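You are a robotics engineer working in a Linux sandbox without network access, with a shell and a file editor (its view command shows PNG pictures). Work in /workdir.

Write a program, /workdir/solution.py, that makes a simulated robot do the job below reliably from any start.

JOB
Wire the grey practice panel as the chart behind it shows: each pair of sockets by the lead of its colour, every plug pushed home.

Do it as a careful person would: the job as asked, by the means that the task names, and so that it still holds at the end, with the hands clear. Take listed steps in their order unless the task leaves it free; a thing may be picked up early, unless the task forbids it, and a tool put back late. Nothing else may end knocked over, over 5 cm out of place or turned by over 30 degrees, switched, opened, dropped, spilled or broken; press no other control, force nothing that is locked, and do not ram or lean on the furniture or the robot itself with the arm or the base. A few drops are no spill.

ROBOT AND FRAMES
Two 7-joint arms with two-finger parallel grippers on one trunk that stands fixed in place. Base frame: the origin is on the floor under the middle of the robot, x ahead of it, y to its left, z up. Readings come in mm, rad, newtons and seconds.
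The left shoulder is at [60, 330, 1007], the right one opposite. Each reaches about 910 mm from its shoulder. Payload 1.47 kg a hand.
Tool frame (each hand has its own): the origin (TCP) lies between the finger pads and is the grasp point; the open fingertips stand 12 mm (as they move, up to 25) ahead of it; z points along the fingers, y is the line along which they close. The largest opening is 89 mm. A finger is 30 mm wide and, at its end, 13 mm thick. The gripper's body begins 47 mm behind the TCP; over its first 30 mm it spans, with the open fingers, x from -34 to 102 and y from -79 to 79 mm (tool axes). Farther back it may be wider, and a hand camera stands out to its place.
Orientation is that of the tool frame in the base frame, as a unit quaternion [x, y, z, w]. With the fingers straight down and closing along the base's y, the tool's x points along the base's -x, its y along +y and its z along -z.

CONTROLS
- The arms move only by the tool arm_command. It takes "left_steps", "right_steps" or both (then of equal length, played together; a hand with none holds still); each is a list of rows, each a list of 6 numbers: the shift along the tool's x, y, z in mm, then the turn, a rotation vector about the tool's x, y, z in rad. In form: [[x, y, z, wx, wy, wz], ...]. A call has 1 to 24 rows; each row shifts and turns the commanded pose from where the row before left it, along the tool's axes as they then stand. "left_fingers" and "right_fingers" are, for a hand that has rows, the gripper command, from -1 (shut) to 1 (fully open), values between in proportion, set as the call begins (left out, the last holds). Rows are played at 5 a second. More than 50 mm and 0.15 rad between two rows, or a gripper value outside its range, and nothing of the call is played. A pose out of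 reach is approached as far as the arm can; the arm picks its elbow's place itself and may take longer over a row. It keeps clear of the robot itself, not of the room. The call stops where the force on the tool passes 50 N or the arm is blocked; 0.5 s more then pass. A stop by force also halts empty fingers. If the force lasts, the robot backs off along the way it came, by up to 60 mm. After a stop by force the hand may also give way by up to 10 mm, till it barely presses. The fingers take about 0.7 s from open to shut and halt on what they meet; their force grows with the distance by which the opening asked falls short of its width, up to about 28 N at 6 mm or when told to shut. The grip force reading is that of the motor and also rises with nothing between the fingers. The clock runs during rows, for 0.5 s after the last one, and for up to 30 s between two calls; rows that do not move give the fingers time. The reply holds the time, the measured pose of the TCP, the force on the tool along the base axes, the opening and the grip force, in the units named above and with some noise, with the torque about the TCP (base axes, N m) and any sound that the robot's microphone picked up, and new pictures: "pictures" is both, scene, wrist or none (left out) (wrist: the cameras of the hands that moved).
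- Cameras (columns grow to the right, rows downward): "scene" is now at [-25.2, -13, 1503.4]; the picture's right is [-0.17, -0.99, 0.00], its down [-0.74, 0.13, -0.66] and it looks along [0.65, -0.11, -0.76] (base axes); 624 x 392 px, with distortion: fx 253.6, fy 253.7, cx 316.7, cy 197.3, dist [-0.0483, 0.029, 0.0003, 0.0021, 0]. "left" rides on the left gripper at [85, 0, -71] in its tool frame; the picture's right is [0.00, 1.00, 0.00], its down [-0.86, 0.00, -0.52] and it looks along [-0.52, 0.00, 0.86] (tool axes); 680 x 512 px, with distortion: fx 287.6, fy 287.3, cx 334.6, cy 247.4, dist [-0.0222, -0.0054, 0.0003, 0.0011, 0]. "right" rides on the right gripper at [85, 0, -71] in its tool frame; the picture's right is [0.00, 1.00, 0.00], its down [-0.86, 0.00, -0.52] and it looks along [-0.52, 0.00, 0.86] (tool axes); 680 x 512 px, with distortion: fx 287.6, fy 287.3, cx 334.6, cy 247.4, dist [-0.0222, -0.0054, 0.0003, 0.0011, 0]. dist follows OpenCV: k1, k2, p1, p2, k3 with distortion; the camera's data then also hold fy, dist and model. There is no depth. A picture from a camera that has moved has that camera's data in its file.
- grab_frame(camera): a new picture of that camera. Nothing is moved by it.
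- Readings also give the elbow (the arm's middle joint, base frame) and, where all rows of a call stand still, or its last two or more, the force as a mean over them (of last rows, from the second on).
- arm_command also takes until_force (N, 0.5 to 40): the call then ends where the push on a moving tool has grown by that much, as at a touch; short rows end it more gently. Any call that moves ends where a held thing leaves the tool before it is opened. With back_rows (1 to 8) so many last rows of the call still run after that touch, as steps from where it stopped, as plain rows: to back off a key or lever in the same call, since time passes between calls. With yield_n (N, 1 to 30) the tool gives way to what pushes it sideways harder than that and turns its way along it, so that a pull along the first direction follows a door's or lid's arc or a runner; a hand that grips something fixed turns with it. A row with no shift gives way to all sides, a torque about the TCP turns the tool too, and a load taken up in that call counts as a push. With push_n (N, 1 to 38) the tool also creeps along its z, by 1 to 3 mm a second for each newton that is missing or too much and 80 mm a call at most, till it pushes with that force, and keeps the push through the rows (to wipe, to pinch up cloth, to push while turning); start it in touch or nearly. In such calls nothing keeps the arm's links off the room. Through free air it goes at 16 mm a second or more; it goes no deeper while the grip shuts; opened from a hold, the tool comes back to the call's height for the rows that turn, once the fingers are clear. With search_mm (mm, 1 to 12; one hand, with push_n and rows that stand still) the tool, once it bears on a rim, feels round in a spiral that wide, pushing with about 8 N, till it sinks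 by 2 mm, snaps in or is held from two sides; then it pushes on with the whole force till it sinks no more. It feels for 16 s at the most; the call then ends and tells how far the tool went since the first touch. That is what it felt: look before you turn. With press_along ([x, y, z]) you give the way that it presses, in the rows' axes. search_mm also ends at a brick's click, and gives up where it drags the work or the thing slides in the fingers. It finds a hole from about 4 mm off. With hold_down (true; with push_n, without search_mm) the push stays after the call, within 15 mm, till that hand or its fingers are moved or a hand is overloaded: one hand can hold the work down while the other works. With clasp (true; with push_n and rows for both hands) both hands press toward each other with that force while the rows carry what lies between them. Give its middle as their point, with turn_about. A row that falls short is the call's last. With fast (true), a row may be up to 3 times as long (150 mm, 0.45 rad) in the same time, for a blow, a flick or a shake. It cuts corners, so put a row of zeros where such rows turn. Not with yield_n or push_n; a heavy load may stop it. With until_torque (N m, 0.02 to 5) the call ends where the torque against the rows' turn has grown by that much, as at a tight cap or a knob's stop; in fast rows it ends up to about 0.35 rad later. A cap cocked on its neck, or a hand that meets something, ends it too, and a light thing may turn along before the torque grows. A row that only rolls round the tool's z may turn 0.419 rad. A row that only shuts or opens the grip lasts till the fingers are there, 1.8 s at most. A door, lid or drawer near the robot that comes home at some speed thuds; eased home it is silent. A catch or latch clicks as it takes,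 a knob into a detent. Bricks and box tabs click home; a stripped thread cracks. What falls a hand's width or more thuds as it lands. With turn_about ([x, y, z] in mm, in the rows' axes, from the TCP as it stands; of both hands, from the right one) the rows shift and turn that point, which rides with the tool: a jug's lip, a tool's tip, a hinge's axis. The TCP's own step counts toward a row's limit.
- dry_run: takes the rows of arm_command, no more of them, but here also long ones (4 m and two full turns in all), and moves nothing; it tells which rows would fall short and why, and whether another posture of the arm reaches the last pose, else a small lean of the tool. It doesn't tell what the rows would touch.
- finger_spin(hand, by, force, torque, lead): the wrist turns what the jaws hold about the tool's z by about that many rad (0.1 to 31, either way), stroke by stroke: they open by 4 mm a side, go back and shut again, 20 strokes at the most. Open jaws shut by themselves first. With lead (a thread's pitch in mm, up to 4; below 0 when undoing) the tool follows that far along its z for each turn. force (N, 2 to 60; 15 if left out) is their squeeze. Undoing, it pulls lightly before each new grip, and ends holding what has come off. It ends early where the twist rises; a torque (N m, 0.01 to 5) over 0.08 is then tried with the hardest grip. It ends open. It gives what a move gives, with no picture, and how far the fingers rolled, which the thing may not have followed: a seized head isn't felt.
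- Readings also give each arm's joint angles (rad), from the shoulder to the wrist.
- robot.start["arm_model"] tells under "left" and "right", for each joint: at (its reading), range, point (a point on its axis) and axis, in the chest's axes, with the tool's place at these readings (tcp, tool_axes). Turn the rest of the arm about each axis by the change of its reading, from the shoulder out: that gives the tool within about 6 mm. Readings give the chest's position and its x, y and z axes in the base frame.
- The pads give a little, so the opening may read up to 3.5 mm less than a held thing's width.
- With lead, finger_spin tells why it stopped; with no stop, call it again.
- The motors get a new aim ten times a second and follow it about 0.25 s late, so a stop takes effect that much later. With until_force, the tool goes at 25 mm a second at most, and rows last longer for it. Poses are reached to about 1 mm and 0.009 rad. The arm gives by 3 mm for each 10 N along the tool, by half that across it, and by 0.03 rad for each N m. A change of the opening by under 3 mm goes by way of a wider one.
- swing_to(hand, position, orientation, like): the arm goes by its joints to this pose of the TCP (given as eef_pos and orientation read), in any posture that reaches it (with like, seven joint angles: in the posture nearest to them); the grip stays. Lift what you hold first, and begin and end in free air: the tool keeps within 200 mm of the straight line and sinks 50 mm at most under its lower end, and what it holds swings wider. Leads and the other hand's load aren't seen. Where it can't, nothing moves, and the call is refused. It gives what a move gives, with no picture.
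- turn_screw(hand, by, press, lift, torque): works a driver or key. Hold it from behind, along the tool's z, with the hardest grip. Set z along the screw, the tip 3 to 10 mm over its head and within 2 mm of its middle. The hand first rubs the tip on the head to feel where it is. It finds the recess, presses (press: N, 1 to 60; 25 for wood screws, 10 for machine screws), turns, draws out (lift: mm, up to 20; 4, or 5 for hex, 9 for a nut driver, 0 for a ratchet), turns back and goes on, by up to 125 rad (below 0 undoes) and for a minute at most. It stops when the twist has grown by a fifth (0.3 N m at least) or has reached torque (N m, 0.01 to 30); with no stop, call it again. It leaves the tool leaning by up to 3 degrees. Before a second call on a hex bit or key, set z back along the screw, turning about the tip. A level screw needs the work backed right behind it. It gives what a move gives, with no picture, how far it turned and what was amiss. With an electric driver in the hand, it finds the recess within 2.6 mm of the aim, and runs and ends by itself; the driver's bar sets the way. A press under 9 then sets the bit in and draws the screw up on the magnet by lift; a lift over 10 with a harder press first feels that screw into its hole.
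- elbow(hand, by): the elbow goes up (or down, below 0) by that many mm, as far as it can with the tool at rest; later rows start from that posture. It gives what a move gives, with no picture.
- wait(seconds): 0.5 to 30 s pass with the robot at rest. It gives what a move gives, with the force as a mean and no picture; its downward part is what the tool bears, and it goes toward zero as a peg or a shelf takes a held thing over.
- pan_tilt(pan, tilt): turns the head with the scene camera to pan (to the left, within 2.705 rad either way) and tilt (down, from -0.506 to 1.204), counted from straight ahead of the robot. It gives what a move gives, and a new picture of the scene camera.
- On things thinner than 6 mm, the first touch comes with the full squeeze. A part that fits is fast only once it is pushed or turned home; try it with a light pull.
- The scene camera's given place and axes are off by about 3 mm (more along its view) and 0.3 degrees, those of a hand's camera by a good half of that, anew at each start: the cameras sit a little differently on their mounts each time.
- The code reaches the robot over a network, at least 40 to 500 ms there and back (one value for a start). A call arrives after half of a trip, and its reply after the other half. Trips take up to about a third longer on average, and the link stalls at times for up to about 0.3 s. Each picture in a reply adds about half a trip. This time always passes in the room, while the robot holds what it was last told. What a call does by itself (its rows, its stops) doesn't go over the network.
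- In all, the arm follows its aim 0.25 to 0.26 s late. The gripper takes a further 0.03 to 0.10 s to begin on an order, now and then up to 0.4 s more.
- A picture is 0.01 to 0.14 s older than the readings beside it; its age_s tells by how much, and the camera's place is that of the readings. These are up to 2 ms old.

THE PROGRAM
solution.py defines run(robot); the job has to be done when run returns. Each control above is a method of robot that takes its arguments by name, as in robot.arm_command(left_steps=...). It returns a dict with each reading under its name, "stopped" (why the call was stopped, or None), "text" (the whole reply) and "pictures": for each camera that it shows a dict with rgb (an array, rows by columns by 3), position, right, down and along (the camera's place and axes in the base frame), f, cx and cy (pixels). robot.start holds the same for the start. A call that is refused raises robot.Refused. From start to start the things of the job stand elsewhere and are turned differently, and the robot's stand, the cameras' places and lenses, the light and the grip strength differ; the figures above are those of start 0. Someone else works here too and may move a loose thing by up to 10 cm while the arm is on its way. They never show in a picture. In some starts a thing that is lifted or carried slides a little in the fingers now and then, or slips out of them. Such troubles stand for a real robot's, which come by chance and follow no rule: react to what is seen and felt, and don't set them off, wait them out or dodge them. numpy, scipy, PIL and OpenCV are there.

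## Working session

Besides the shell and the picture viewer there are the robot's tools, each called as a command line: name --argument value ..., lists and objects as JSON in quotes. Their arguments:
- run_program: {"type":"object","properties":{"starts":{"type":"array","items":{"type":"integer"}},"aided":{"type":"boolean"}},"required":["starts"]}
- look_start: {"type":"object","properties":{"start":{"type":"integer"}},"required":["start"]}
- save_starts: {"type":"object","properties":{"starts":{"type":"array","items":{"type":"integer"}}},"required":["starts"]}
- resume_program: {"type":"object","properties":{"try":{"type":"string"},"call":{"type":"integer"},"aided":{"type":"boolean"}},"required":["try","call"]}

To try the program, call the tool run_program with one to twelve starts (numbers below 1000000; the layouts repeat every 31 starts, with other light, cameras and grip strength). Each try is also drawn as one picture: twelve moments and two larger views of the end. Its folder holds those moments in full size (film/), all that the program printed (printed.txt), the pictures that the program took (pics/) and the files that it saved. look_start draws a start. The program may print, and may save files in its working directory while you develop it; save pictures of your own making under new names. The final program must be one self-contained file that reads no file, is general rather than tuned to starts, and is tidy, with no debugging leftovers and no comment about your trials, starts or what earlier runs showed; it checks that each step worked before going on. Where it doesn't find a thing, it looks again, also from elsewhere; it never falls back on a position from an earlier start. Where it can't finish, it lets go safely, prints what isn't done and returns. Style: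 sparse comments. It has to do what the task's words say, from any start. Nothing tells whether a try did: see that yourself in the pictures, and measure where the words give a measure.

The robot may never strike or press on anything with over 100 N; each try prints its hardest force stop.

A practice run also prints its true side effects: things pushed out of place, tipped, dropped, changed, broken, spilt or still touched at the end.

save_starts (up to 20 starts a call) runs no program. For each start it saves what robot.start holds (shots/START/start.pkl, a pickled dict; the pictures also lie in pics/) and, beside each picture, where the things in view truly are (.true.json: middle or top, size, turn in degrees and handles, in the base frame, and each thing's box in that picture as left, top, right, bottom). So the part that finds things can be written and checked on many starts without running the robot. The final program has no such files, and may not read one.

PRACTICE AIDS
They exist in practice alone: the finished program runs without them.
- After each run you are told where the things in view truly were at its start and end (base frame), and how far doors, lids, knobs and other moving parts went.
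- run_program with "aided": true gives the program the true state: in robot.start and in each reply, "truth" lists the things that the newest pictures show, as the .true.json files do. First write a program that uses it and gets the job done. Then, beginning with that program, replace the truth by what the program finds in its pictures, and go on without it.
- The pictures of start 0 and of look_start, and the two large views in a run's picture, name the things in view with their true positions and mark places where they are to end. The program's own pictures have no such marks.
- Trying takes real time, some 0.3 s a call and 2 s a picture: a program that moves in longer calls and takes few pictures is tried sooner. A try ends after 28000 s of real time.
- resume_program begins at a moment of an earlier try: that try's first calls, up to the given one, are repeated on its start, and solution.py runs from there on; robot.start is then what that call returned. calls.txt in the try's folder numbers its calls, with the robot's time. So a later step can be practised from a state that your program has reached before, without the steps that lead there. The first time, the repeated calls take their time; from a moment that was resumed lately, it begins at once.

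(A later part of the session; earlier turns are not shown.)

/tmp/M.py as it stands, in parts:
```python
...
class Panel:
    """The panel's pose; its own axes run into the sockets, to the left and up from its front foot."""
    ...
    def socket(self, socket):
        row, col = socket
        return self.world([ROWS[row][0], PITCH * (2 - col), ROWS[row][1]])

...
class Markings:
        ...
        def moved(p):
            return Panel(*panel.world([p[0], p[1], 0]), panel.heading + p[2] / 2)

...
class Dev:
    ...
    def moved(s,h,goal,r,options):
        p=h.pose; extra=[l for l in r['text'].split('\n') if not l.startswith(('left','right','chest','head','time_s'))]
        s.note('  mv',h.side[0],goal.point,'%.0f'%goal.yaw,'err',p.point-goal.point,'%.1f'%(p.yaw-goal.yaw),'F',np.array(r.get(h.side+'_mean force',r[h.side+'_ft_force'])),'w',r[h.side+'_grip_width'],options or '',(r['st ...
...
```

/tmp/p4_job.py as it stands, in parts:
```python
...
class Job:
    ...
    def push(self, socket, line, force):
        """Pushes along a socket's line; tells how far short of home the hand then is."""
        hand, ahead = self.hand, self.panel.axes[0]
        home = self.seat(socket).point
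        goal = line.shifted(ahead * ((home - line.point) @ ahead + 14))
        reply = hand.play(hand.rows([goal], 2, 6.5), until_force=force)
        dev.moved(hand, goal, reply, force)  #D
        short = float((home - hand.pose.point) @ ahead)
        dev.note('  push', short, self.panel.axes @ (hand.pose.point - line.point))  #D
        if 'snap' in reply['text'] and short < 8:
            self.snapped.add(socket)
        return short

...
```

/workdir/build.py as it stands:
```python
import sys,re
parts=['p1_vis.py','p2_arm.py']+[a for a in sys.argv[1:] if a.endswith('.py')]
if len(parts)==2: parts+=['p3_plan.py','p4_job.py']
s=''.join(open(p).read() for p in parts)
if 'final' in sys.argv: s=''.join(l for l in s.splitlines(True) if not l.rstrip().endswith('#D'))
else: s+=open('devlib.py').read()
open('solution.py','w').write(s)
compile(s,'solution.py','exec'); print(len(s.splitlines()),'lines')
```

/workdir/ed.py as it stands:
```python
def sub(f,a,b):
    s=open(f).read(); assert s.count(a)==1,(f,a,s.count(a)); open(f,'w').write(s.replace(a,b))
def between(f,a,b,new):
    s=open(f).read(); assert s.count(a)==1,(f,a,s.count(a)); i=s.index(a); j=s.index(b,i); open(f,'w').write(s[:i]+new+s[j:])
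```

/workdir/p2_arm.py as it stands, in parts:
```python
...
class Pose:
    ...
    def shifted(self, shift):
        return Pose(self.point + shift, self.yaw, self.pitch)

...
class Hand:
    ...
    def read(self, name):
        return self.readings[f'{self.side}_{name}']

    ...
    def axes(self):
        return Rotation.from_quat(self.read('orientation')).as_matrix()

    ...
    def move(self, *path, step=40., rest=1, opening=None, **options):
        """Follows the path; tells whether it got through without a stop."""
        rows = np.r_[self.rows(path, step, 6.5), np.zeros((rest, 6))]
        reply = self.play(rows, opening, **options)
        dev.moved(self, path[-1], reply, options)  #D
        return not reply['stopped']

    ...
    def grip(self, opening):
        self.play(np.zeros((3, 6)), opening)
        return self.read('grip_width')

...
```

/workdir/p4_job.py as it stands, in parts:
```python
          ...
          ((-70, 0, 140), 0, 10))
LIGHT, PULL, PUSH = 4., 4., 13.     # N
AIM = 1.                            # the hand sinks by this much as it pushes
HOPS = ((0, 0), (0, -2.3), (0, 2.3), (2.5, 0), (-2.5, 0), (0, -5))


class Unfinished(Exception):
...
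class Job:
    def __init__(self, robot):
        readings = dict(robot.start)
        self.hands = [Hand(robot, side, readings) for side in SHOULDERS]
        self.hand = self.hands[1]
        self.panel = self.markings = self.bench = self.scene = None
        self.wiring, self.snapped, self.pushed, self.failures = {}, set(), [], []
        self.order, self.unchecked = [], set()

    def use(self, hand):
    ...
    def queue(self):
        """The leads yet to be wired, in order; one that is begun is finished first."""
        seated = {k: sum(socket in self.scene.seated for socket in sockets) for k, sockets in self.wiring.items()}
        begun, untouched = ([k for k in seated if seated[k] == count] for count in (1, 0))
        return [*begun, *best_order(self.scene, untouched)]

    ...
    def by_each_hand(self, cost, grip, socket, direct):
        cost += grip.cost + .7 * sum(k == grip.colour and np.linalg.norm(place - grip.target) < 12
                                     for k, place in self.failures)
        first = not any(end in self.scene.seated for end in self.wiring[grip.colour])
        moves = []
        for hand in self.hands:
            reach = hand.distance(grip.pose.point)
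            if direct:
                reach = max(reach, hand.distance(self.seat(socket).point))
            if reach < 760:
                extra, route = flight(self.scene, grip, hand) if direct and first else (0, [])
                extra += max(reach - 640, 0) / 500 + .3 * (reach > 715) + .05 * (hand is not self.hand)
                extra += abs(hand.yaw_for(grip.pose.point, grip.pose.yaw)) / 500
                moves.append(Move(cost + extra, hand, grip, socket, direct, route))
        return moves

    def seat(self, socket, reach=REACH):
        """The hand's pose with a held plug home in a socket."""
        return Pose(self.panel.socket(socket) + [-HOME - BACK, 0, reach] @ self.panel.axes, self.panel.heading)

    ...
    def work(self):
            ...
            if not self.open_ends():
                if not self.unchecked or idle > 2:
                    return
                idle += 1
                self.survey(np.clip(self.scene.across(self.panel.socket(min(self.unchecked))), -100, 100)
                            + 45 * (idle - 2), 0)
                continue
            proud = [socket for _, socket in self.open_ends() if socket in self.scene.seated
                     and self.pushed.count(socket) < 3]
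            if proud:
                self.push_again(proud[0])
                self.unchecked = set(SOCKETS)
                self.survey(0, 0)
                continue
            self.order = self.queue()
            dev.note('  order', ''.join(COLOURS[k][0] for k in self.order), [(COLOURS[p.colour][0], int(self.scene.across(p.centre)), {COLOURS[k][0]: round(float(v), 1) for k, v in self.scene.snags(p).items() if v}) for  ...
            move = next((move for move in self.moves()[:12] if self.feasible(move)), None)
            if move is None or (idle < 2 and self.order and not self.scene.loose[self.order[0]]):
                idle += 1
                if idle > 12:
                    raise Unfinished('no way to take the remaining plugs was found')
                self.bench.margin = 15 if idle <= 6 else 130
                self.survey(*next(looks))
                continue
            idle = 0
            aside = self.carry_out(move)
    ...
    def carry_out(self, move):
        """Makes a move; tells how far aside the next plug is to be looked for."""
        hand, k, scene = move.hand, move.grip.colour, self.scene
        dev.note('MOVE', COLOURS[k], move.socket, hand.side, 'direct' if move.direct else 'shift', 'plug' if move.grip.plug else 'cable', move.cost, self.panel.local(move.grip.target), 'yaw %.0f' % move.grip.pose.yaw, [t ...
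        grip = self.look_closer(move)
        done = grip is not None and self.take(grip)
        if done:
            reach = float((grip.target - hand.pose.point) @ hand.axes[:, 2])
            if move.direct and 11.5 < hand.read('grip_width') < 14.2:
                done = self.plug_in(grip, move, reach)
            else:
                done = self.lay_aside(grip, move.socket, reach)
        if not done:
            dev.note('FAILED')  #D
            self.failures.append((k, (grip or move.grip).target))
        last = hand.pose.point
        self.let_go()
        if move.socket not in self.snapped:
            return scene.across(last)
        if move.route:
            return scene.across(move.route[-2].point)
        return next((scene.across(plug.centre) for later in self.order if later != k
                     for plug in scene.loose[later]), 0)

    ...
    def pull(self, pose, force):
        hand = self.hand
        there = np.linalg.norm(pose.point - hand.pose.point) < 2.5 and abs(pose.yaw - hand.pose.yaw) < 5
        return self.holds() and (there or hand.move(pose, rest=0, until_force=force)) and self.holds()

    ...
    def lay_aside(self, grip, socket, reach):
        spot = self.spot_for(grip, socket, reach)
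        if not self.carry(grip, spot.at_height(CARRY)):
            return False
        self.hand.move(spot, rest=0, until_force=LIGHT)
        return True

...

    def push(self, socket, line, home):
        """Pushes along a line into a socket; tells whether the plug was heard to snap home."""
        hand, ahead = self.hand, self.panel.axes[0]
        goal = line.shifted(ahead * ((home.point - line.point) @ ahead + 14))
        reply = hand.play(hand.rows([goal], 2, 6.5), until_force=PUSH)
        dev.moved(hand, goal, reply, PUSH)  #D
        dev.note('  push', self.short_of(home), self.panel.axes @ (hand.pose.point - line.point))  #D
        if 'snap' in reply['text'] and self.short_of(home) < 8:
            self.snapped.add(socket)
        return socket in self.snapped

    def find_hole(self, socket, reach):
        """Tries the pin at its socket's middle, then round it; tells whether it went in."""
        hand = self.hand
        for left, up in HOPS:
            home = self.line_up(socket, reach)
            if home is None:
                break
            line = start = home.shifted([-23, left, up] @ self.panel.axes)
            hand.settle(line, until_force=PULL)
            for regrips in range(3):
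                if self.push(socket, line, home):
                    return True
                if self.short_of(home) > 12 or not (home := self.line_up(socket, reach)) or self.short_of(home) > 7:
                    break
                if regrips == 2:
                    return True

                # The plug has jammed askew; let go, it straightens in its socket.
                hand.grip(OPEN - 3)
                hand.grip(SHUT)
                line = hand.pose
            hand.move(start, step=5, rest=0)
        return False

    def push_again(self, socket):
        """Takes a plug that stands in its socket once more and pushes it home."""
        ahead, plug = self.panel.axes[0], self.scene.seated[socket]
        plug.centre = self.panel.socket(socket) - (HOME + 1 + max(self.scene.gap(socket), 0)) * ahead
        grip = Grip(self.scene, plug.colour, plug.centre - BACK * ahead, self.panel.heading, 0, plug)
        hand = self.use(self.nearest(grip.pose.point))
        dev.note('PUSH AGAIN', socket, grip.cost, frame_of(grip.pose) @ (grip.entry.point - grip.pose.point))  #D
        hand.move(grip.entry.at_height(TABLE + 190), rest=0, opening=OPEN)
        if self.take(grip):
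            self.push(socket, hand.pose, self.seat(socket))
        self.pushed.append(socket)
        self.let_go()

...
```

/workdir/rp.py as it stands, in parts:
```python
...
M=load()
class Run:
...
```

```bash
cd /workdir && for s in 34 31; do grep -e prof -e swung -e REFUSED -e SURVEY runs/018_start$s/notes.txt | cut -c1-210 | awk '{ if ($4=="prof" && $7>14.5) next; print}'; done
```

```text
[1 t2 p0]   swung left [ 330.   380.1 1029.6] [-0.187, -0.714, 0.002, 2.468, 0.0, 1.388, -2.281] None 5, -0.501, 1.845, -2.435]|right_elbow: [18.4, -541.1, 1212.9]|chest position: [-0.1, 0.2, 1007.0]|chest axes
[2 t5 p0]   swung right [ 329.4 -380.4 1029.4] [-0.19, -0.712, 0.002, 2.468, 0.005, 1.389, -2.285] None 5, 1.389, -2.285]|right_elbow: [-89.7, -299.1, 1263.3]|chest position: [-0.2, 0.1, 1007.0]|chest axes: [[1
[14 t30 p5]   swung right [ 329.1 -380.1 1030.5] [-0.175, -0.716, -0.01, 2.468, -0.002, 1.391, -2.276] None , 2.468, -0.002, 1.391, -2.276]|right_elbow: [-89.8, -304.6, 1261.7]|chest position: [-0.1, 0.2, 1007.
[30 t59 p13] SURVEY [ 656.9 -162.8  740. ] -0.67 seated 
[32 t68 p13]   swung left [ 329.3  380.1 1029.4] [-0.182, -0.717, -0.002, 2.471, -0.002, 1.388, -2.276] None 3, 1.391, -2.274]|right_elbow: [-89.1, -304.4, 1263.5]|chest position: [-0.1, 0.3, 1007.0]|chest axes
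[63 t154 p15]   prof (0, 3) 14.5 [-2.6 -0.9 -1.6] False None
[64 t155 p15]   prof (0, 3) 14.5 [-2.5 -1.  -1.6] False None
[65 t157 p15]   prof (0, 3) 12.8 [-2.3 -1.7 -2.4] False None
[66 t159 p15]   prof (0, 3) 12.8 [-2.4 -1.8 -2.9] False None
[67 t160 p15]   prof (0, 3) 11.5 [-2.4 -1.5 -3.2] False None
[68 t162 p15]   prof (0, 3) 10.7 [-2.5 -1.5 -3.1] False None
[69 t164 p15]   prof (0, 3) 8.8 [-2.3 -1.4 -2.6] False None
[70 t166 p15]   prof (0, 3) 8.8 [-2.4 -0.9 -3.3] False None
[71 t167 p15]   prof (0, 3) 7.6 [-2.2 -1.5 -3.4] False None
[72 t169 p15]   prof (0, 3) 6.8 [-2.8 -1.6 -3.1] False None
[73 t171 p15]   prof (0, 3) 6.2 [-3.8 -1.6 -3. ] False None
[74 t173 p15]   prof (0, 3) 6.1 [-3.8 -0.9 -2.7] False None
[75 t174 p15]   prof (0, 3) 6.1 [-3.9 -0.7 -2.7] False None
[76 t176 p15]   prof (0, 3) 5.3 [-5.4 -0.4 -2.1] False None
[77 t178 p15]   prof (0, 3) 4.8 [-6.2 -1.4 -1.7] False None
[78 t180 p15]   prof (0, 3) 4.0 [-8.  -2.1  0.5] False None
[79 t181 p15]   prof (0, 3) 4.0 [-8.  -1.5  1. ] False None
[80 t183 p15]   prof (0, 3) 3.6 [-9.1 -2.1  1. ] False None
[81 t185 p15]   prof (0, 3) 1.5 [-6.7 -1.7 -0.1] False None
[82 t186 p15]   prof (0, 3) 0.3 [-7.3 -1.5  0.2] True None
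[91 t207 p18] SURVEY [ 657.  -162.3  740. ] -0.35 seated 03:0.2/-0.6/0.76
[124 t309 p20]   prof (0, 2) 13.9 [-1.8 -1.   1.4] False None
[125 t311 p20]   prof (0, 2) 12.7 [-1.7 -0.5  2.9] False None
[126 t312 p20]   prof (0, 2) 12.3 [-2.   0.4  1.4] False None
[127 t314 p20]   prof (0, 2) 12.2 [-2.2  0.6  1. ] False None
[128 t316 p20]   prof (0, 2) 11.7 [-2.7  0.5  0.7] False None
[129 t318 p20]   prof (0, 2) 10.9 [-3.2  0.8  1.9] False None
[130 t319 p20]   prof (0, 2) 10.8 [-3.6  0.5  1.2] False None
[131 t321 p20]   prof (0, 2) 9.1 [-2.4  1.1  0.2] False None
[132 t323 p20]   prof (0, 2) 8.7 [-2.4  1.1  0.8] False None
[133 t325 p20]   prof (0, 2) 7.1 [-2.9  0.3  1.1] False None
[134 t326 p20]   prof (0, 2) 6.8 [-3.9 -0.3  1.5] False None
[135 t328 p20]   prof (0, 2) 6.1 [-4.8  0.8  1.3] False None
[136 t330 p20]   prof (0, 2) 5.6 [-6.9 -0.4  2.5] False None
[137 t332 p20]   prof (0, 2) 5.6 [-6.6 -0.2  2.6] False None
[138 t333 p20]   prof (0, 2) 5.1 [-7.9 -0.7  3.1] False None
[139 t335 p20]   prof (0, 2) 4.6 [-8.7 -1.   3.4] False None
[140 t337 p20]   prof (0, 2) 4.2 [-9.7 -1.3  3.9] False None
[141 t338 p20]   prof (0, 2) 2.6 [-7.2 -0.7  2.6] False None
[142 t340 p20]   prof (0, 2) 1.4 [-7.3 -1.   3.1] True None
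[151 t360 p23] SURVEY [ 657.1 -162.7  740. ] -0.39 seated 03:0.0/-0.3/0.79 02:0.7/-0.4/0.81
[159 t379 p23]   prof (0, 2) 1.6 [-5.8 -1.4  2.8] False None
[160 t381 p23]   prof (0, 2) 0.5 [-7.2 -1.4  3.8] False None
[161 t383 p23]   prof (0, 2) 0.3 [-14.3  -2.1   9.2] False None
[162 t384 p23]   prof (0, 2) 0.2 [-16.7  -2.5   9.7] False None
[163 t386 p23]   prof (0, 2) 0.1 [-20.5  -2.6  10.8] False None
[164 t388 p23]   prof (0, 2) -0.2 [-20.9  -2.   10.8] False None
[165 t390 p23]   prof (0, 2) -0.8 [-21.8  -2.1  10. ] False None
[166 t391 p23]   prof (0, 2) -0.9 [-22.   -0.7   9.2] False None
[167 t393 p23]   prof (0, 2) -0.9 [-22.6  -0.8   9.2] False None
[168 t395 p23]   prof (0, 2) -1.1 [-24.2  -1.4   9.6] False None
[169 t397 p23]   prof (0, 2) -1.3 [-23.3  -1.1   9.2] False None
[170 t398 p23]   prof (0, 2) -1.4 [-24.1  -1.3   9.1] False None
[171 t400 p23]   prof (0, 2) -2.0 [-24.9  -0.9   8.7] False None
[172 t402 p23]   prof (0, 2) -2.0 [-24.8  -1.    8. ] False None
[173 t404 p23]   prof (0, 2) -3.0 [-25.9  -0.9   9. ] False None
[174 t405 p23]   prof (0, 2) -3.9 [-26.4  -2.2   8.7] False None
[175 t407 p23]   prof (0, 2) -4.4 [-27.2  -1.6   8.2] False None
[189 t437 p23]   swung right [ 329.6 -380.1 1029.7] [-0.188, -0.717, 0.005, 2.471, 0.002, 1.386, -2.278] None 5, 2.471, 0.002, 1.386, -2.278]|right_elbow: [-89.9, -302.0, 1262.6]|chest position: [-0.2, 0.1, 100
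[195 t447 p26] SURVEY [ 657.3 -161.8  740. ] -0.37 seated 03:0.0/-0.2/0.72 02:0.0/-1.1/0.86
[225 t544 p28]   prof (0, 4) 14.5 [-1.6  0.2 -2.1] False None
[226 t546 p28]   prof (0, 4) 13.4 [-1.7  0.4 -3.1] False None
[227 t548 p28]   prof (0, 4) 12.4 [-2.4  0.5 -2.7] False None
[228 t550 p28]   prof (0, 4) 11.8 [-2.8 -0.4 -2.4] False None
[229 t551 p28]   prof (0, 4) 10.2 [-2.   0.6 -2.9] False None
[230 t553 p28]   prof (0, 4) 9.4 [-2.1  0.8 -1. ] False None
[231 t555 p28]   prof (0, 4) 9.0 [-2.  -1.  -1.6] False None
[232 t556 p28]   prof (0, 4) 9.0 [-2.4 -1.  -1.4] False None
[233 t558 p28]   prof (0, 4) 7.5 [-3.2 -1.5 -0.3] False None
[234 t560 p28]   prof (0, 4) 7.3 [-4.2 -1.4  0.3] False None
[235 t562 p28]   prof (0, 4) 6.5 [-5.2 -1.5  0.6] False None
[236 t563 p28]   prof (0, 4) 6.5 [-5.5 -1.6  0.9] False None
[237 t565 p28]   prof (0, 4) 5.6 [-7.2 -1.  -0.1] False None
[238 t567 p28]   prof (0, 4) 5.1 [-7.9 -1.5  1.6] False None
[239 t569 p28]   prof (0, 4) 5.1 [-8.3 -1.5  1.8] False None
[240 t570 p28]   prof (0, 4) 4.9 [-9.  -1.4  2.1] False None
[241 t572 p28]   prof (0, 4) 2.4 [-7.  -0.9  1.2] False None
[242 t574 p28]   prof (0, 4) 2.4 [-7.  -0.9  1.1] False None
[243 t575 p28]   prof (0, 4) 1.5 [-6.2 -1.2  0.5] True None
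[252 t596 p31] SURVEY [ 657.2 -161.9  740. ] -0.34 seated 03:-0.0/0.1/0.78 02:0.1/-0.8/0.88 04:0.0/-0.2/0.83
[254 t602 p31]   swung right [ 329.9 -379.9 1029.8] [-0.19, -0.714, 0.007, 2.468, 0.003, 1.389, -2.283] None 3, 1.389, -2.283]|right_elbow: [-87.7, -302.1, 1265.3]|chest position: [-0.3, 0.1, 1007.1]|chest axes
[1 t2 p0]   swung left [ 329.5  379.9 1030. ] [-0.187, -0.717, 0.0, 2.47, 0.003, 1.388, -2.285] None 07, 0.469, 1.508, 2.728]|right_elbow: [30.4, -177.8, 1261.9]|chest position: [-0.0, -0.1, 1007.1]|chest axes:
[2 t8 p0]   swung right [ 329.8 -379.8 1030. ] [-0.187, -0.716, 0.003, 2.468, 0.002, 1.388, -2.278] None , 2.468, 0.002, 1.388, -2.278]|right_elbow: [-90.9, -300.4, 1261.8]|chest position: [-0.0, -0.1, 1007.1]|
[14 t30 p5]   swung right [ 329.5 -379.8 1030.1] [-0.18, -0.712, -0.002, 2.466, -0.003, 1.391, -2.274] None , 1.391, -2.274]|right_elbow: [-89.5, -306.1, 1265.4]|chest position: [-0.1, -0.1, 1007.1]|chest axes:
[25 t48 p10]   swung left [ 329.1  379.9 1029.9] [-0.173, -0.716, -0.005, 2.468, -0.007, 1.391, -2.271] None , 1.391, -2.274]|right_elbow: [-89.5, -303.6, 1262.8]|chest position: [-0.2, -0.1, 1007.1]|chest axes
[31 t56 p13] SURVEY [ 705.  -151.6  740. ] 0.20 seated 
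[62 t142 p15]   prof (0, 3) 14.4 [-0.9  0.8 -0.4] False None
[63 t143 p15]   prof (0, 3) 13.8 [-2.  -0.5 -1.9] False None
[64 t144 p15]   prof (0, 3) 12.8 [-2.3 -1.3 -2.6] False None
[65 t146 p15]   prof (0, 3) 12.3 [-2.2 -1.6 -2.7] False None
[66 t147 p15]   prof (0, 3) 11.3 [-2.4 -2.  -2.2] False None
[67 t148 p15]   prof (0, 3) 10.8 [-3.1 -1.3 -2.1] False None
[68 t150 p15]   prof (0, 3) 9.2 [-2.  -1.9 -2.2] False None
[69 t151 p15]   prof (0, 3) 8.8 [-2.5 -1.7 -0.9] False None
[70 t153 p15]   prof (0, 3) 8.4 [-2.3 -1.  -2.3] False None
[71 t154 p15]   prof (0, 3) 8.0 [-2.6 -0.9 -2.2] False None
[72 t156 p15]   prof (0, 3) 6.7 [-3.  -0.9 -2.2] False None
[73 t157 p15]   prof (0, 3) 6.1 [-4.6 -1.4 -1.2] False None
[74 t158 p15]   prof (0, 3) 5.6 [-5.6 -1.9  0.3] False None
[75 t160 p15]   prof (0, 3) 5.4 [-6.1 -2.6 -0.6] False None
[76 t161 p15]   prof (0, 3) 5.4 [-6.1 -2.4 -0.4] False None
[77 t162 p15]   prof (0, 3) 4.7 [-7.3 -2.8  0.2] False None
[78 t164 p15]   prof (0, 3) 4.2 [-9.1 -3.2  2. ] False None
[79 t165 p15]   prof (0, 3) 2.0 [-7.  -2.8  1.2] False None
[80 t167 p15]   prof (0, 3) 2.0 [-7.1 -2.6  1.2] False None
[81 t168 p15]   prof (0, 3) 1.3 [-7.4 -1.7  1.2] True None
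[90 t185 p18] SURVEY [ 705.4 -152.3  740. ] 0.32 seated 03:0.4/-0.7/0.80
[117 t237 p19]   swung right [ 330.4 -379.9 1030.1] [-0.204, -0.712, 0.017, 2.466, 0.01, 1.389, -2.285] None 7, 2.466, 0.01, 1.389, -2.285]|right_elbow: [-89.8, -297.0, 1262.1]|chest position: [-0.0, -0.2, 1007
[123 t246 p22] SURVEY [ 705.6 -151.   740. ] 0.24 seated 03:0.5/0.7/0.79
[153 t322 p24]   prof (0, 2) 13.3 [-1.8 -0.5 -3.9] False None
[154 t323 p24]   prof (0, 2) 12.7 [-2.5 -1.8 -3.7] False None
[155 t324 p24]   prof (0, 2) 11.6 [-2.9 -1.9 -3.4] False None
[156 t326 p24]   prof (0, 2) 10.0 [-2.3 -0.5 -3.5] False None
[157 t327 p24]   prof (0, 2) 10.0 [ 0.5  0.2 -3.8] False None
[158 t329 p24]   prof (0, 2) 9.7 [-2.1  0.1 -2.8] False None
[159 t330 p24]   prof (0, 2) 9.1 [-2.4  0.5 -2.7] False None
[160 t331 p24]   prof (0, 2) 7.3 [-2.1  1.  -3. ] False None
[161 t333 p24]   prof (0, 2) 7.3 [-2.4  1.2 -2.9] False None
[162 t334 p24]   prof (0, 2) 6.5 [-3.6  0.9 -2.1] False None
[163 t336 p24]   prof (0, 2) 6.5 [-4.1  1.  -2.3] False None
[164 t337 p24]   prof (0, 2) 6.0 [-4.7  0.6 -1.8] False None
[165 t338 p24]   prof (0, 2) 5.5 [-7.   0.6 -0.8] False None
[166 t340 p24]   prof (0, 2) 5.1 [-7.8 -0.2 -0.4] False None
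[167 t341 p24]   prof (0, 2) 4.6 [-8.8  0.3  0.4] False None
[168 t343 p24]   prof (0, 2) 3.0 [-7.1 -0.3 -0.3] False None
[169 t344 p24]   prof (0, 2) 2.2 [-6.7 -0.6 -0.5] False None
[170 t345 p24]   prof (0, 2) 0.8 [-7.4 -0.3 -0.2] True None
[179 t363 p27] SURVEY [ 705.6 -150.6  740. ] 0.30 seated 03:1.0/0.9/0.78 02:0.0/0.2/0.82
[188 t387 p27]   prof (0, 3) 1.5 [-2.2  0.   0.1] False None
[189 t388 p27]   prof (0, 3) 1.3 [-5.9 -1.7  1.4] False None
[190 t390 p27]   prof (0, 3) 0.3 [-9.8 -2.1  2.6] False None
[191 t391 p27]   prof (0, 3) 0.2 [-14.9  -2.8   4.3] False None
[192 t393 p27]   prof (0, 3) 0.2 [-17.3  -3.1   4.9] False None
[193 t394 p27]   prof (0, 3) 0.2 [-17.4  -2.9   4.6] False None
[194 t395 p27]   prof (0, 3) 0.1 [-20.6  -4.7   6. ] False None
[195 t397 p27]   prof (0, 3) -0.0 [-23.2  -5.3   7. ] False None
[196 t398 p27]   prof (0, 3) -0.0 [-25.2  -5.6   7.8] False None
[197 t400 p27]   prof (0, 3) -0.2 [-27.1  -5.6   8.5] False None
[205 t420 p27]   swung right [ 330.  -379.8 1029.5] [-0.19, -0.714, 0.007, 2.468, 0.003, 1.388, -2.283] None 8, 0.003, 1.388, -2.283]|right_elbow: [-89.6, -301.4, 1262.3]|chest position: [0.2, -0.1, 1006.8]|che
[211 t428 p30] SURVEY [ 705.5 -151.8  740. ] 0.21 seated 03:0.0/-0.6/0.79 02:0.6/-0.6/0.88
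[233 t494 p34] SURVEY [ 705.5 -151.   740. ] 0.33 seated 03:0.0/-0.2/0.79 02:0.3/-0.3/0.89
[261 t572 p36]   prof (0, 4) 14.2 [-1.8 -2.1 -2.8] False None
[262 t573 p36]   prof (0, 4) 14.2 [-2.4 -2.2 -3.6] False None
[263 t575 p36]   prof (0, 4) 14.2 [-2.4 -2.2 -3.3] False None
[264 t576 p36]   prof (0, 4) 13.5 [-3.2 -3.3 -3.6] False None
[265 t577 p36]   prof (0, 4) 12.7 [-4.5 -2.8 -3.1] False None
[266 t579 p36]   prof (0, 4) 12.1 [-5.3 -3.1 -2.8] False None
[267 t580 p36]   prof (0, 4) 11.3 [-7.1 -2.9 -2.1] False None
[268 t582 p36]   prof (0, 4) 10.3 [-5.8 -3.2 -2.8] False None
[269 t583 p36]   prof (0, 4) 9.2 [-5.4 -3.  -2.6] False None
[270 t584 p36]   prof (0, 4) 9.1 [-5.4 -3.  -2.6] False None
[271 t586 p36]   prof (0, 4) 8.2 [-6.2 -2.8 -1.9] False None
[272 t587 p36]   prof (0, 4) 7.9 [-6.8 -3.1 -1.8] False None
[273 t588 p36]   prof (0, 4) 7.9 [-9.9 -2.8 -0.4] False None
[274 t590 p36]   prof (0, 4) 7.8 [-9.6 -2.9 -0.3] False None
[275 t591 p36]   prof (0, 4) 7.8 [-13.4  -3.    2.5] False None
[276 t593 p36]   prof (0, 4) 7.7 [-15.9  -3.9   3.9] False None
[277 t594 p36]   prof (0, 4) 7.5 [-15.1  -3.8   2.1] False None
[278 t595 p36]   prof (0, 4) 5.9 [-14.7  -4.1   1.9] False None
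[279 t597 p36]   prof (0, 4) 5.8 [-14.6  -3.5   2.1] False None
[280 t598 p36]   prof (0, 4) 5.1 [-16.4  -3.9   4.1] False None
[281 t600 p36]   prof (0, 4) 4.0 [-16.6  -3.9   4. ] False None
[282 t601 p36]   prof (0, 4) 2.1 [-14.3  -3.7   3.4] False None
[283 t602 p36]   prof (0, 4) 2.0 [-16.3  -3.9   3.7] False None
[284 t604 p36]   prof (0, 4) 1.9 [-16.   -4.1   3.2] False None
[285 t605 p36]   prof (0, 4) -0.1 [-15.1  -4.1   3. ] False None
[286 t607 p36]   prof (0, 4) -0.2 [-16.1  -3.9   3.4] False None
[287 t608 p36]   prof (0, 4) -0.3 [-16.   -4.    3.4] False None
[288 t609 p36]   prof (0, 4) -1.0 [-16.8  -4.    3.6] False None
[289 t611 p36]   prof (0, 4) -2.6 [-15.   -4.6   3.8] False None
[290 t612 p36]   prof (0, 4) -3.9 [-16.6  -4.5   4.1] False None
[291 t614 p36]   prof (0, 4) -4.1 [-16.   -4.8   3.9] False None
[292 t615 p36]   prof (0, 4) -5.5 [-16.2  -4.6   3.9] False None
[293 t616 p36]   prof (0, 4) -5.9 [-16.8  -5.1   5.7] True None
[302 t634 p39] SURVEY [ 710.1 -151.4  740. ] 1.85 seated 03:-0.3/-0.7/0.76 02:0.3/-0.5/0.86 04:0.6/-0.7/0.87
[304 t638 p39]   swung right [ 329.6 -379.7 1030. ] [-0.204, -0.716, 0.016, 2.468, 0.012, 1.389, -2.285] None 8, 0.012, 1.389, -2.285]|right_elbow: [-87.0, -298.6, 1263.7]|chest position: [0.1, -0.0, 1006.8]|ch
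```

```bash
cd /workdir && cat > t20.py <<'E'
from rp import *
import re,sys
np.set_printoptions(precision=2,suppress=True,linewidth=220)
rows=[]
for d in sorted(glob.glob('runs/016_*')+glob.glob('runs/014_*')):
    if d.endswith('31'): continue
    r=Run(d[5:]); L=open(d+'/notes.txt').read().split('\n'); c=r.calls
    out=[]
    for i,l in enumerate(L):
        if 'MOVE' in l: w=l.split('MOVE')[1].split(); col=w[0]; sock=(int(w[1][1]),int(w[2][0])); first=True
        if '  push' in l and first:
            first=False
            p=int(l.split(']')[0].split('p')[1]); n=int(l[1:].split()[0])
            recs=[M.Panel(*s[3]['panel']) for s in r.scenes if s[2]<p]; P=recs[-1]; S=P.socket(sock)
            nxt=[s for s in r.scenes if s[2]>p]; tt=None
            for cc in c[n:nxt[0][1]] if nxt else []:
                if cc[0]=='grab_frame':
                    for t2 in cc[2]['truth']:
                        if t2['name']==col+' plug' and np.linalg.norm(np.array(t2['centre'])-S+13*P.axes[0])<8: tt=np.array(t2['centre'])
            if tt is None: continue
            e=np.array([(P.axes@(tt-Q.socket(sock)))[1] for Q in recs])
            def ema(a):
                x=e[0]
                for v in e[1:]: x=x+a*(v-x)
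                return x
            rows.append([e[-1],e[0],e.mean(),np.median(e),ema(.3),ema(.5),len(e)]); out.append(rows[-1][:4])
    print(d[5:],np.array(out).T.round(1)[[0,2]])
A=np.array(rows); print(len(A),np.sqrt((A[:,:6]**2).mean(0)),(np.abs(A[:,:6])>1.2).mean(0))
B=A[A[:,6]>6]; print(len(B),np.sqrt((B[:,:6]**2).mean(0)),(np.abs(B[:,:6])>1.2).mean(0))
E
python3 t20.py
```

```text
014_start0 [[-0.8 -1.4 -0.4 -1.4 -1.7 -1.1 -1.5 -0.5 -1.8 -0.8]
 [-0.8 -2.8 -4.3 -2.8 -3.6 -2.4 -2.2 -1.3 -2.  -1.4]]
014_start12 [[-2.4 -0.2 -0.3 -0.4 -0.9 -1.4 -1.3  0.1 -1.8  0.1]
 [-2.4 -1.4 -0.9 -0.9 -0.8 -1.  -0.9 -0.9 -0.7 -0.7]]
014_start14 [[-1.2 -1.9 -0.8 -1.8 -1.1 -0.8 -1.9 -2.  -0.1 -0.3]
 [-1.2 -1.5 -1.  -0.8 -1.2 -0.7 -1.4 -1.  -1.3 -0.8]]
014_start15 [[-0.6 -0.9 -0.2 -1.1 -1.3  0.2  0.5 -0.8 -1.7 -1.8]
 [-0.5 -0.5 -0.4 -1.1 -1.2 -0.6 -0.2 -1.2 -0.9 -0.8]]
014_start18 [[-0.5 -1.  -0.6  0.4 -0.6 -0.  -0.1 -0.6 -1.5 -1.1]
 [-0.5 -1.1 -0.7 -0.1 -0.8 -0.7 -0.7 -0.8 -0.6 -0.8]]
014_start2 [[-0.4  0.1  0.2 -0.1  0.1  0.4  0.8  0.4  0.8  0. ]
 [-0.4 -0.3  0.1  0.5 -0.  -0.3  0.1 -0.1  0.4  0.8]]
014_start25 [[ 0.1  0.2 -0.8 -0.9 -0.6 -0.4  0.   0.8  1.3 -0.1]
 [ 0.1  0.3 -0.3 -0.7 -0.2 -0.9  0.1  0.  -0.  -0.2]]
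014_start29 [[ 0.4 -0.5  0.7  0.6  0.4  1.1 -0.1  1.   0.8  0.7]
 [-0.2 -0.4 -0.2 -0.1  0.   0.1  0.1  0.1  0.3  0.2]]
014_start3 [[-0.8 -2.  -1.4 -1.2 -2.2 -0.9 -2.2  0.4 -1.3 -1.4]
 [-0.8 -1.1 -1.6 -1.2 -1.9 -1.2 -2.  -1.2 -1.8 -1.2]]
014_start4 [[-0.1 -0.2  0.3 -0.6  0.6  1.  -1.1  0.9  1.  -0.3]
 [-0.1 -0.3  0.4  0.3  0.5 -0.1 -0.2  0.6  0.5  0.1]]
014_start6 [[ 0.4  0.  -0.2  0.5  0.5 -0.7  0.   0.7  0.7  0.2]
 [ 0.4  0.   0.1  0.2  0.4 -0.2  0.2  0.2  0.3  0.1]]
014_start9 [[ 0.  -1.8 -0.7 -1.8 -0.9 -1.2 -0.5 -0.7 -0.9 -1.3]
 [ 0.  -1.2 -0.6 -1.4 -0.8 -1.3 -0.8 -1.2 -0.6 -1.1]]
016_start33 [[1.  1.2 1.1 1.  0.5 1.3 2.2 1.7 2.2 1.1]
 [1.  0.9 1.3 1.5 1.  0.6 1.3 1.7 1.4 1.8]]
016_start34 [[-0.5  0.8  0.7  0.4  0.7  0.6 -0.5  0.7  0.6  1. ]
 [-0.5  0.5  0.1  0.6  0.9  0.6 -0.   0.6  0.1  0.6]]
016_start35 [[-0.2  0.6 -0.6  0.  -0.7  0.3 -0.6  1.1  0.8  0.5]
 [-0.2  0.2  0.1  0.1  0.1 -0.5 -0.6  0.4  0.2  0. ]]
016_start37 [[ 0.  -1.1  0.2 -0.3 -0.3  0.5 -0.8  0.4  0.6 -0.1]
 [ 0.  -0.7 -0.1 -0.3 -0.3 -0.1 -0.3 -0.2 -0.2 -0.2]]
016_start41 [[-1.5 -1.7 -1.1 -1.  -1.7 -0.3 -1.5 -0.2 -0.7 -0.7]
 [-1.5 -1.3 -1.7 -1.1 -1.7 -1.  -1.7 -0.9 -1.5 -0.8]]
016_start43 [[-0.7 -0.5 -0.3 -1.4 -0.6 -1.4 -1.4 -0.2 -1.5 -0.3]
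 [-0.7 -0.8 -0.4 -0.9 -0.5 -1.  -0.8 -1.  -0.8 -1. ]]
016_start45 [[1.2 1.3 1.1 1.6 2.1 0.4 0.5 0.5 0.6 1.2]
 [1.2 1.1 1.3 1.9 1.4 0.9 1.2 0.8 1.3 1. ]]
016_start46 [[-0.3  0.3  1.  -0.8  0.   0.5 -0.1 -0.6 -1.1 -0.1]
 [-0.3  0.1  0.4 -0.3 -0.3  0.2 -0.4 -0.4 -0.2 -0.1]]
016_start49 [[ 0.  -0.6 -0.6 -0.7 -1.3  0.4  0.2 -0.1 -1.2 -1.5]
 [ 0.  -0.4 -0.3 -0.6 -0.6 -0.4 -0.4 -0.4 -0.4 -0.5]]
016_start50 [[-0.3 -0.7  0.1  0.5 -0.7  1.   0.2 -0.1 -1.2  2.1]
 [-0.3 -0.7 -0.1  0.7 -0.2  0.7 -0.1 -0.3 -0.2 -0.1]]
016_start60 [[-0.6 -1.5 -1.9 -2.3 -2.2 -1.6 -0.7 -1.7 -1.6 -1.7]
 [-0.9 -1.2 -1.3 -1.6 -1.6 -1.7 -1.5 -1.6 -1.6 -1.6]]
230 [1.01 1.29 1.   1.   0.92 0.92] [0.26 0.19 0.21 0.21 0.2  0.2 ]
121 [1.01 1.53 1.06 1.06 0.93 0.91] [0.26 0.19 0.21 0.22 0.17 0.17]
```

```bash
cd /workdir && python3 - <<'E'
from ed import *
f='p4_job.py'
sub(f,"LIGHT, PULL, PUSH = 4., 4., 13.     # N\n","LIGHT, PULL = 4., 4.                # N\nPUSHES = (13., 18., 23.)\n")
sub(f,"HOPS = ((0, 0), (0, -2.3), (0, 2.3), (2.5, 0), (-2.5, 0), (0, -5))\n",
"""HOPS = (((0, 0), (2.3, 0), (-2.3, 0), (0, 2.3), (0, -2.3), (0, -5)),      # for each row: left and up
        ((0, 0), (0, -2.3), (0, 2.3), (2.3, 0), (-2.3, 0), (0, -5)))
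""")
sub(f,"def push(self, socket, line, home):","def push(self, socket, line, home, force):")
sub(f,"@ ahead + 14))","@ ahead + 12))")
sub(f,"until_force=PUSH)","until_force=force)")
sub(f,"dev.moved(hand, goal, reply, PUSH)","dev.moved(hand, goal, reply, force)")
sub(f,"for left, up in HOPS:","for left, up in HOPS[socket[0]]:")
sub(f,"""            for regrips in range(3):
                if self.push(socket, line, home):""","""            for force in PUSHES:
                if self.push(socket, line, home, force):""")
sub(f,"                if regrips == 2:\n","                if force == PUSHES[-1]:\n")
sub(f,"            self.push(socket, hand.pose, self.seat(socket))\n","            self.push(socket, hand.pose, self.seat(socket), PUSHES[min(self.pushed.count(socket), 2)])\n")
sub(f,"and self.pushed.count(socket) < 3]","and self.pushed.count(socket) < 6]")
sub(f,"        self.order, self.unchecked = [], set()\n","        self.order, self.shifted, self.unchecked = [], [], set()\n")
sub(f,"""        first = not any(end in self.scene.seated for end in self.wiring[grip.colour])
""","""        cost += .2 * self.shifted.count(socket) * (not direct)
        first = not any(end in self.scene.seated for end in self.wiring[grip.colour])
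""")
sub(f,"""                done = self.lay_aside(grip, move.socket, reach)
""","""                done = self.lay_aside(grip, move.socket, reach)
                self.shifted.append(move.socket)
""")
E
python3 build.py
```

```text
1584 lines
```

```bash
cd /workdir && python3 - <<'E'
from ed import *
f='p4_job.py'
sub(f,"and self.pushed.count(socket) < 6]","and self.pushed.count(socket) < 4]")
sub(f,"""            self.order = self.queue()
""","""            self.order = self.queue()
            if not self.order:
                raise Unfinished('not every plug would go home')
""")
sub(f,"(idle < 2 and self.order and not self.scene.loose[self.order[0]])","(idle < 2 and not self.scene.loose[self.order[0]])")
E
python3 build.py
```

```text
1586 lines
```

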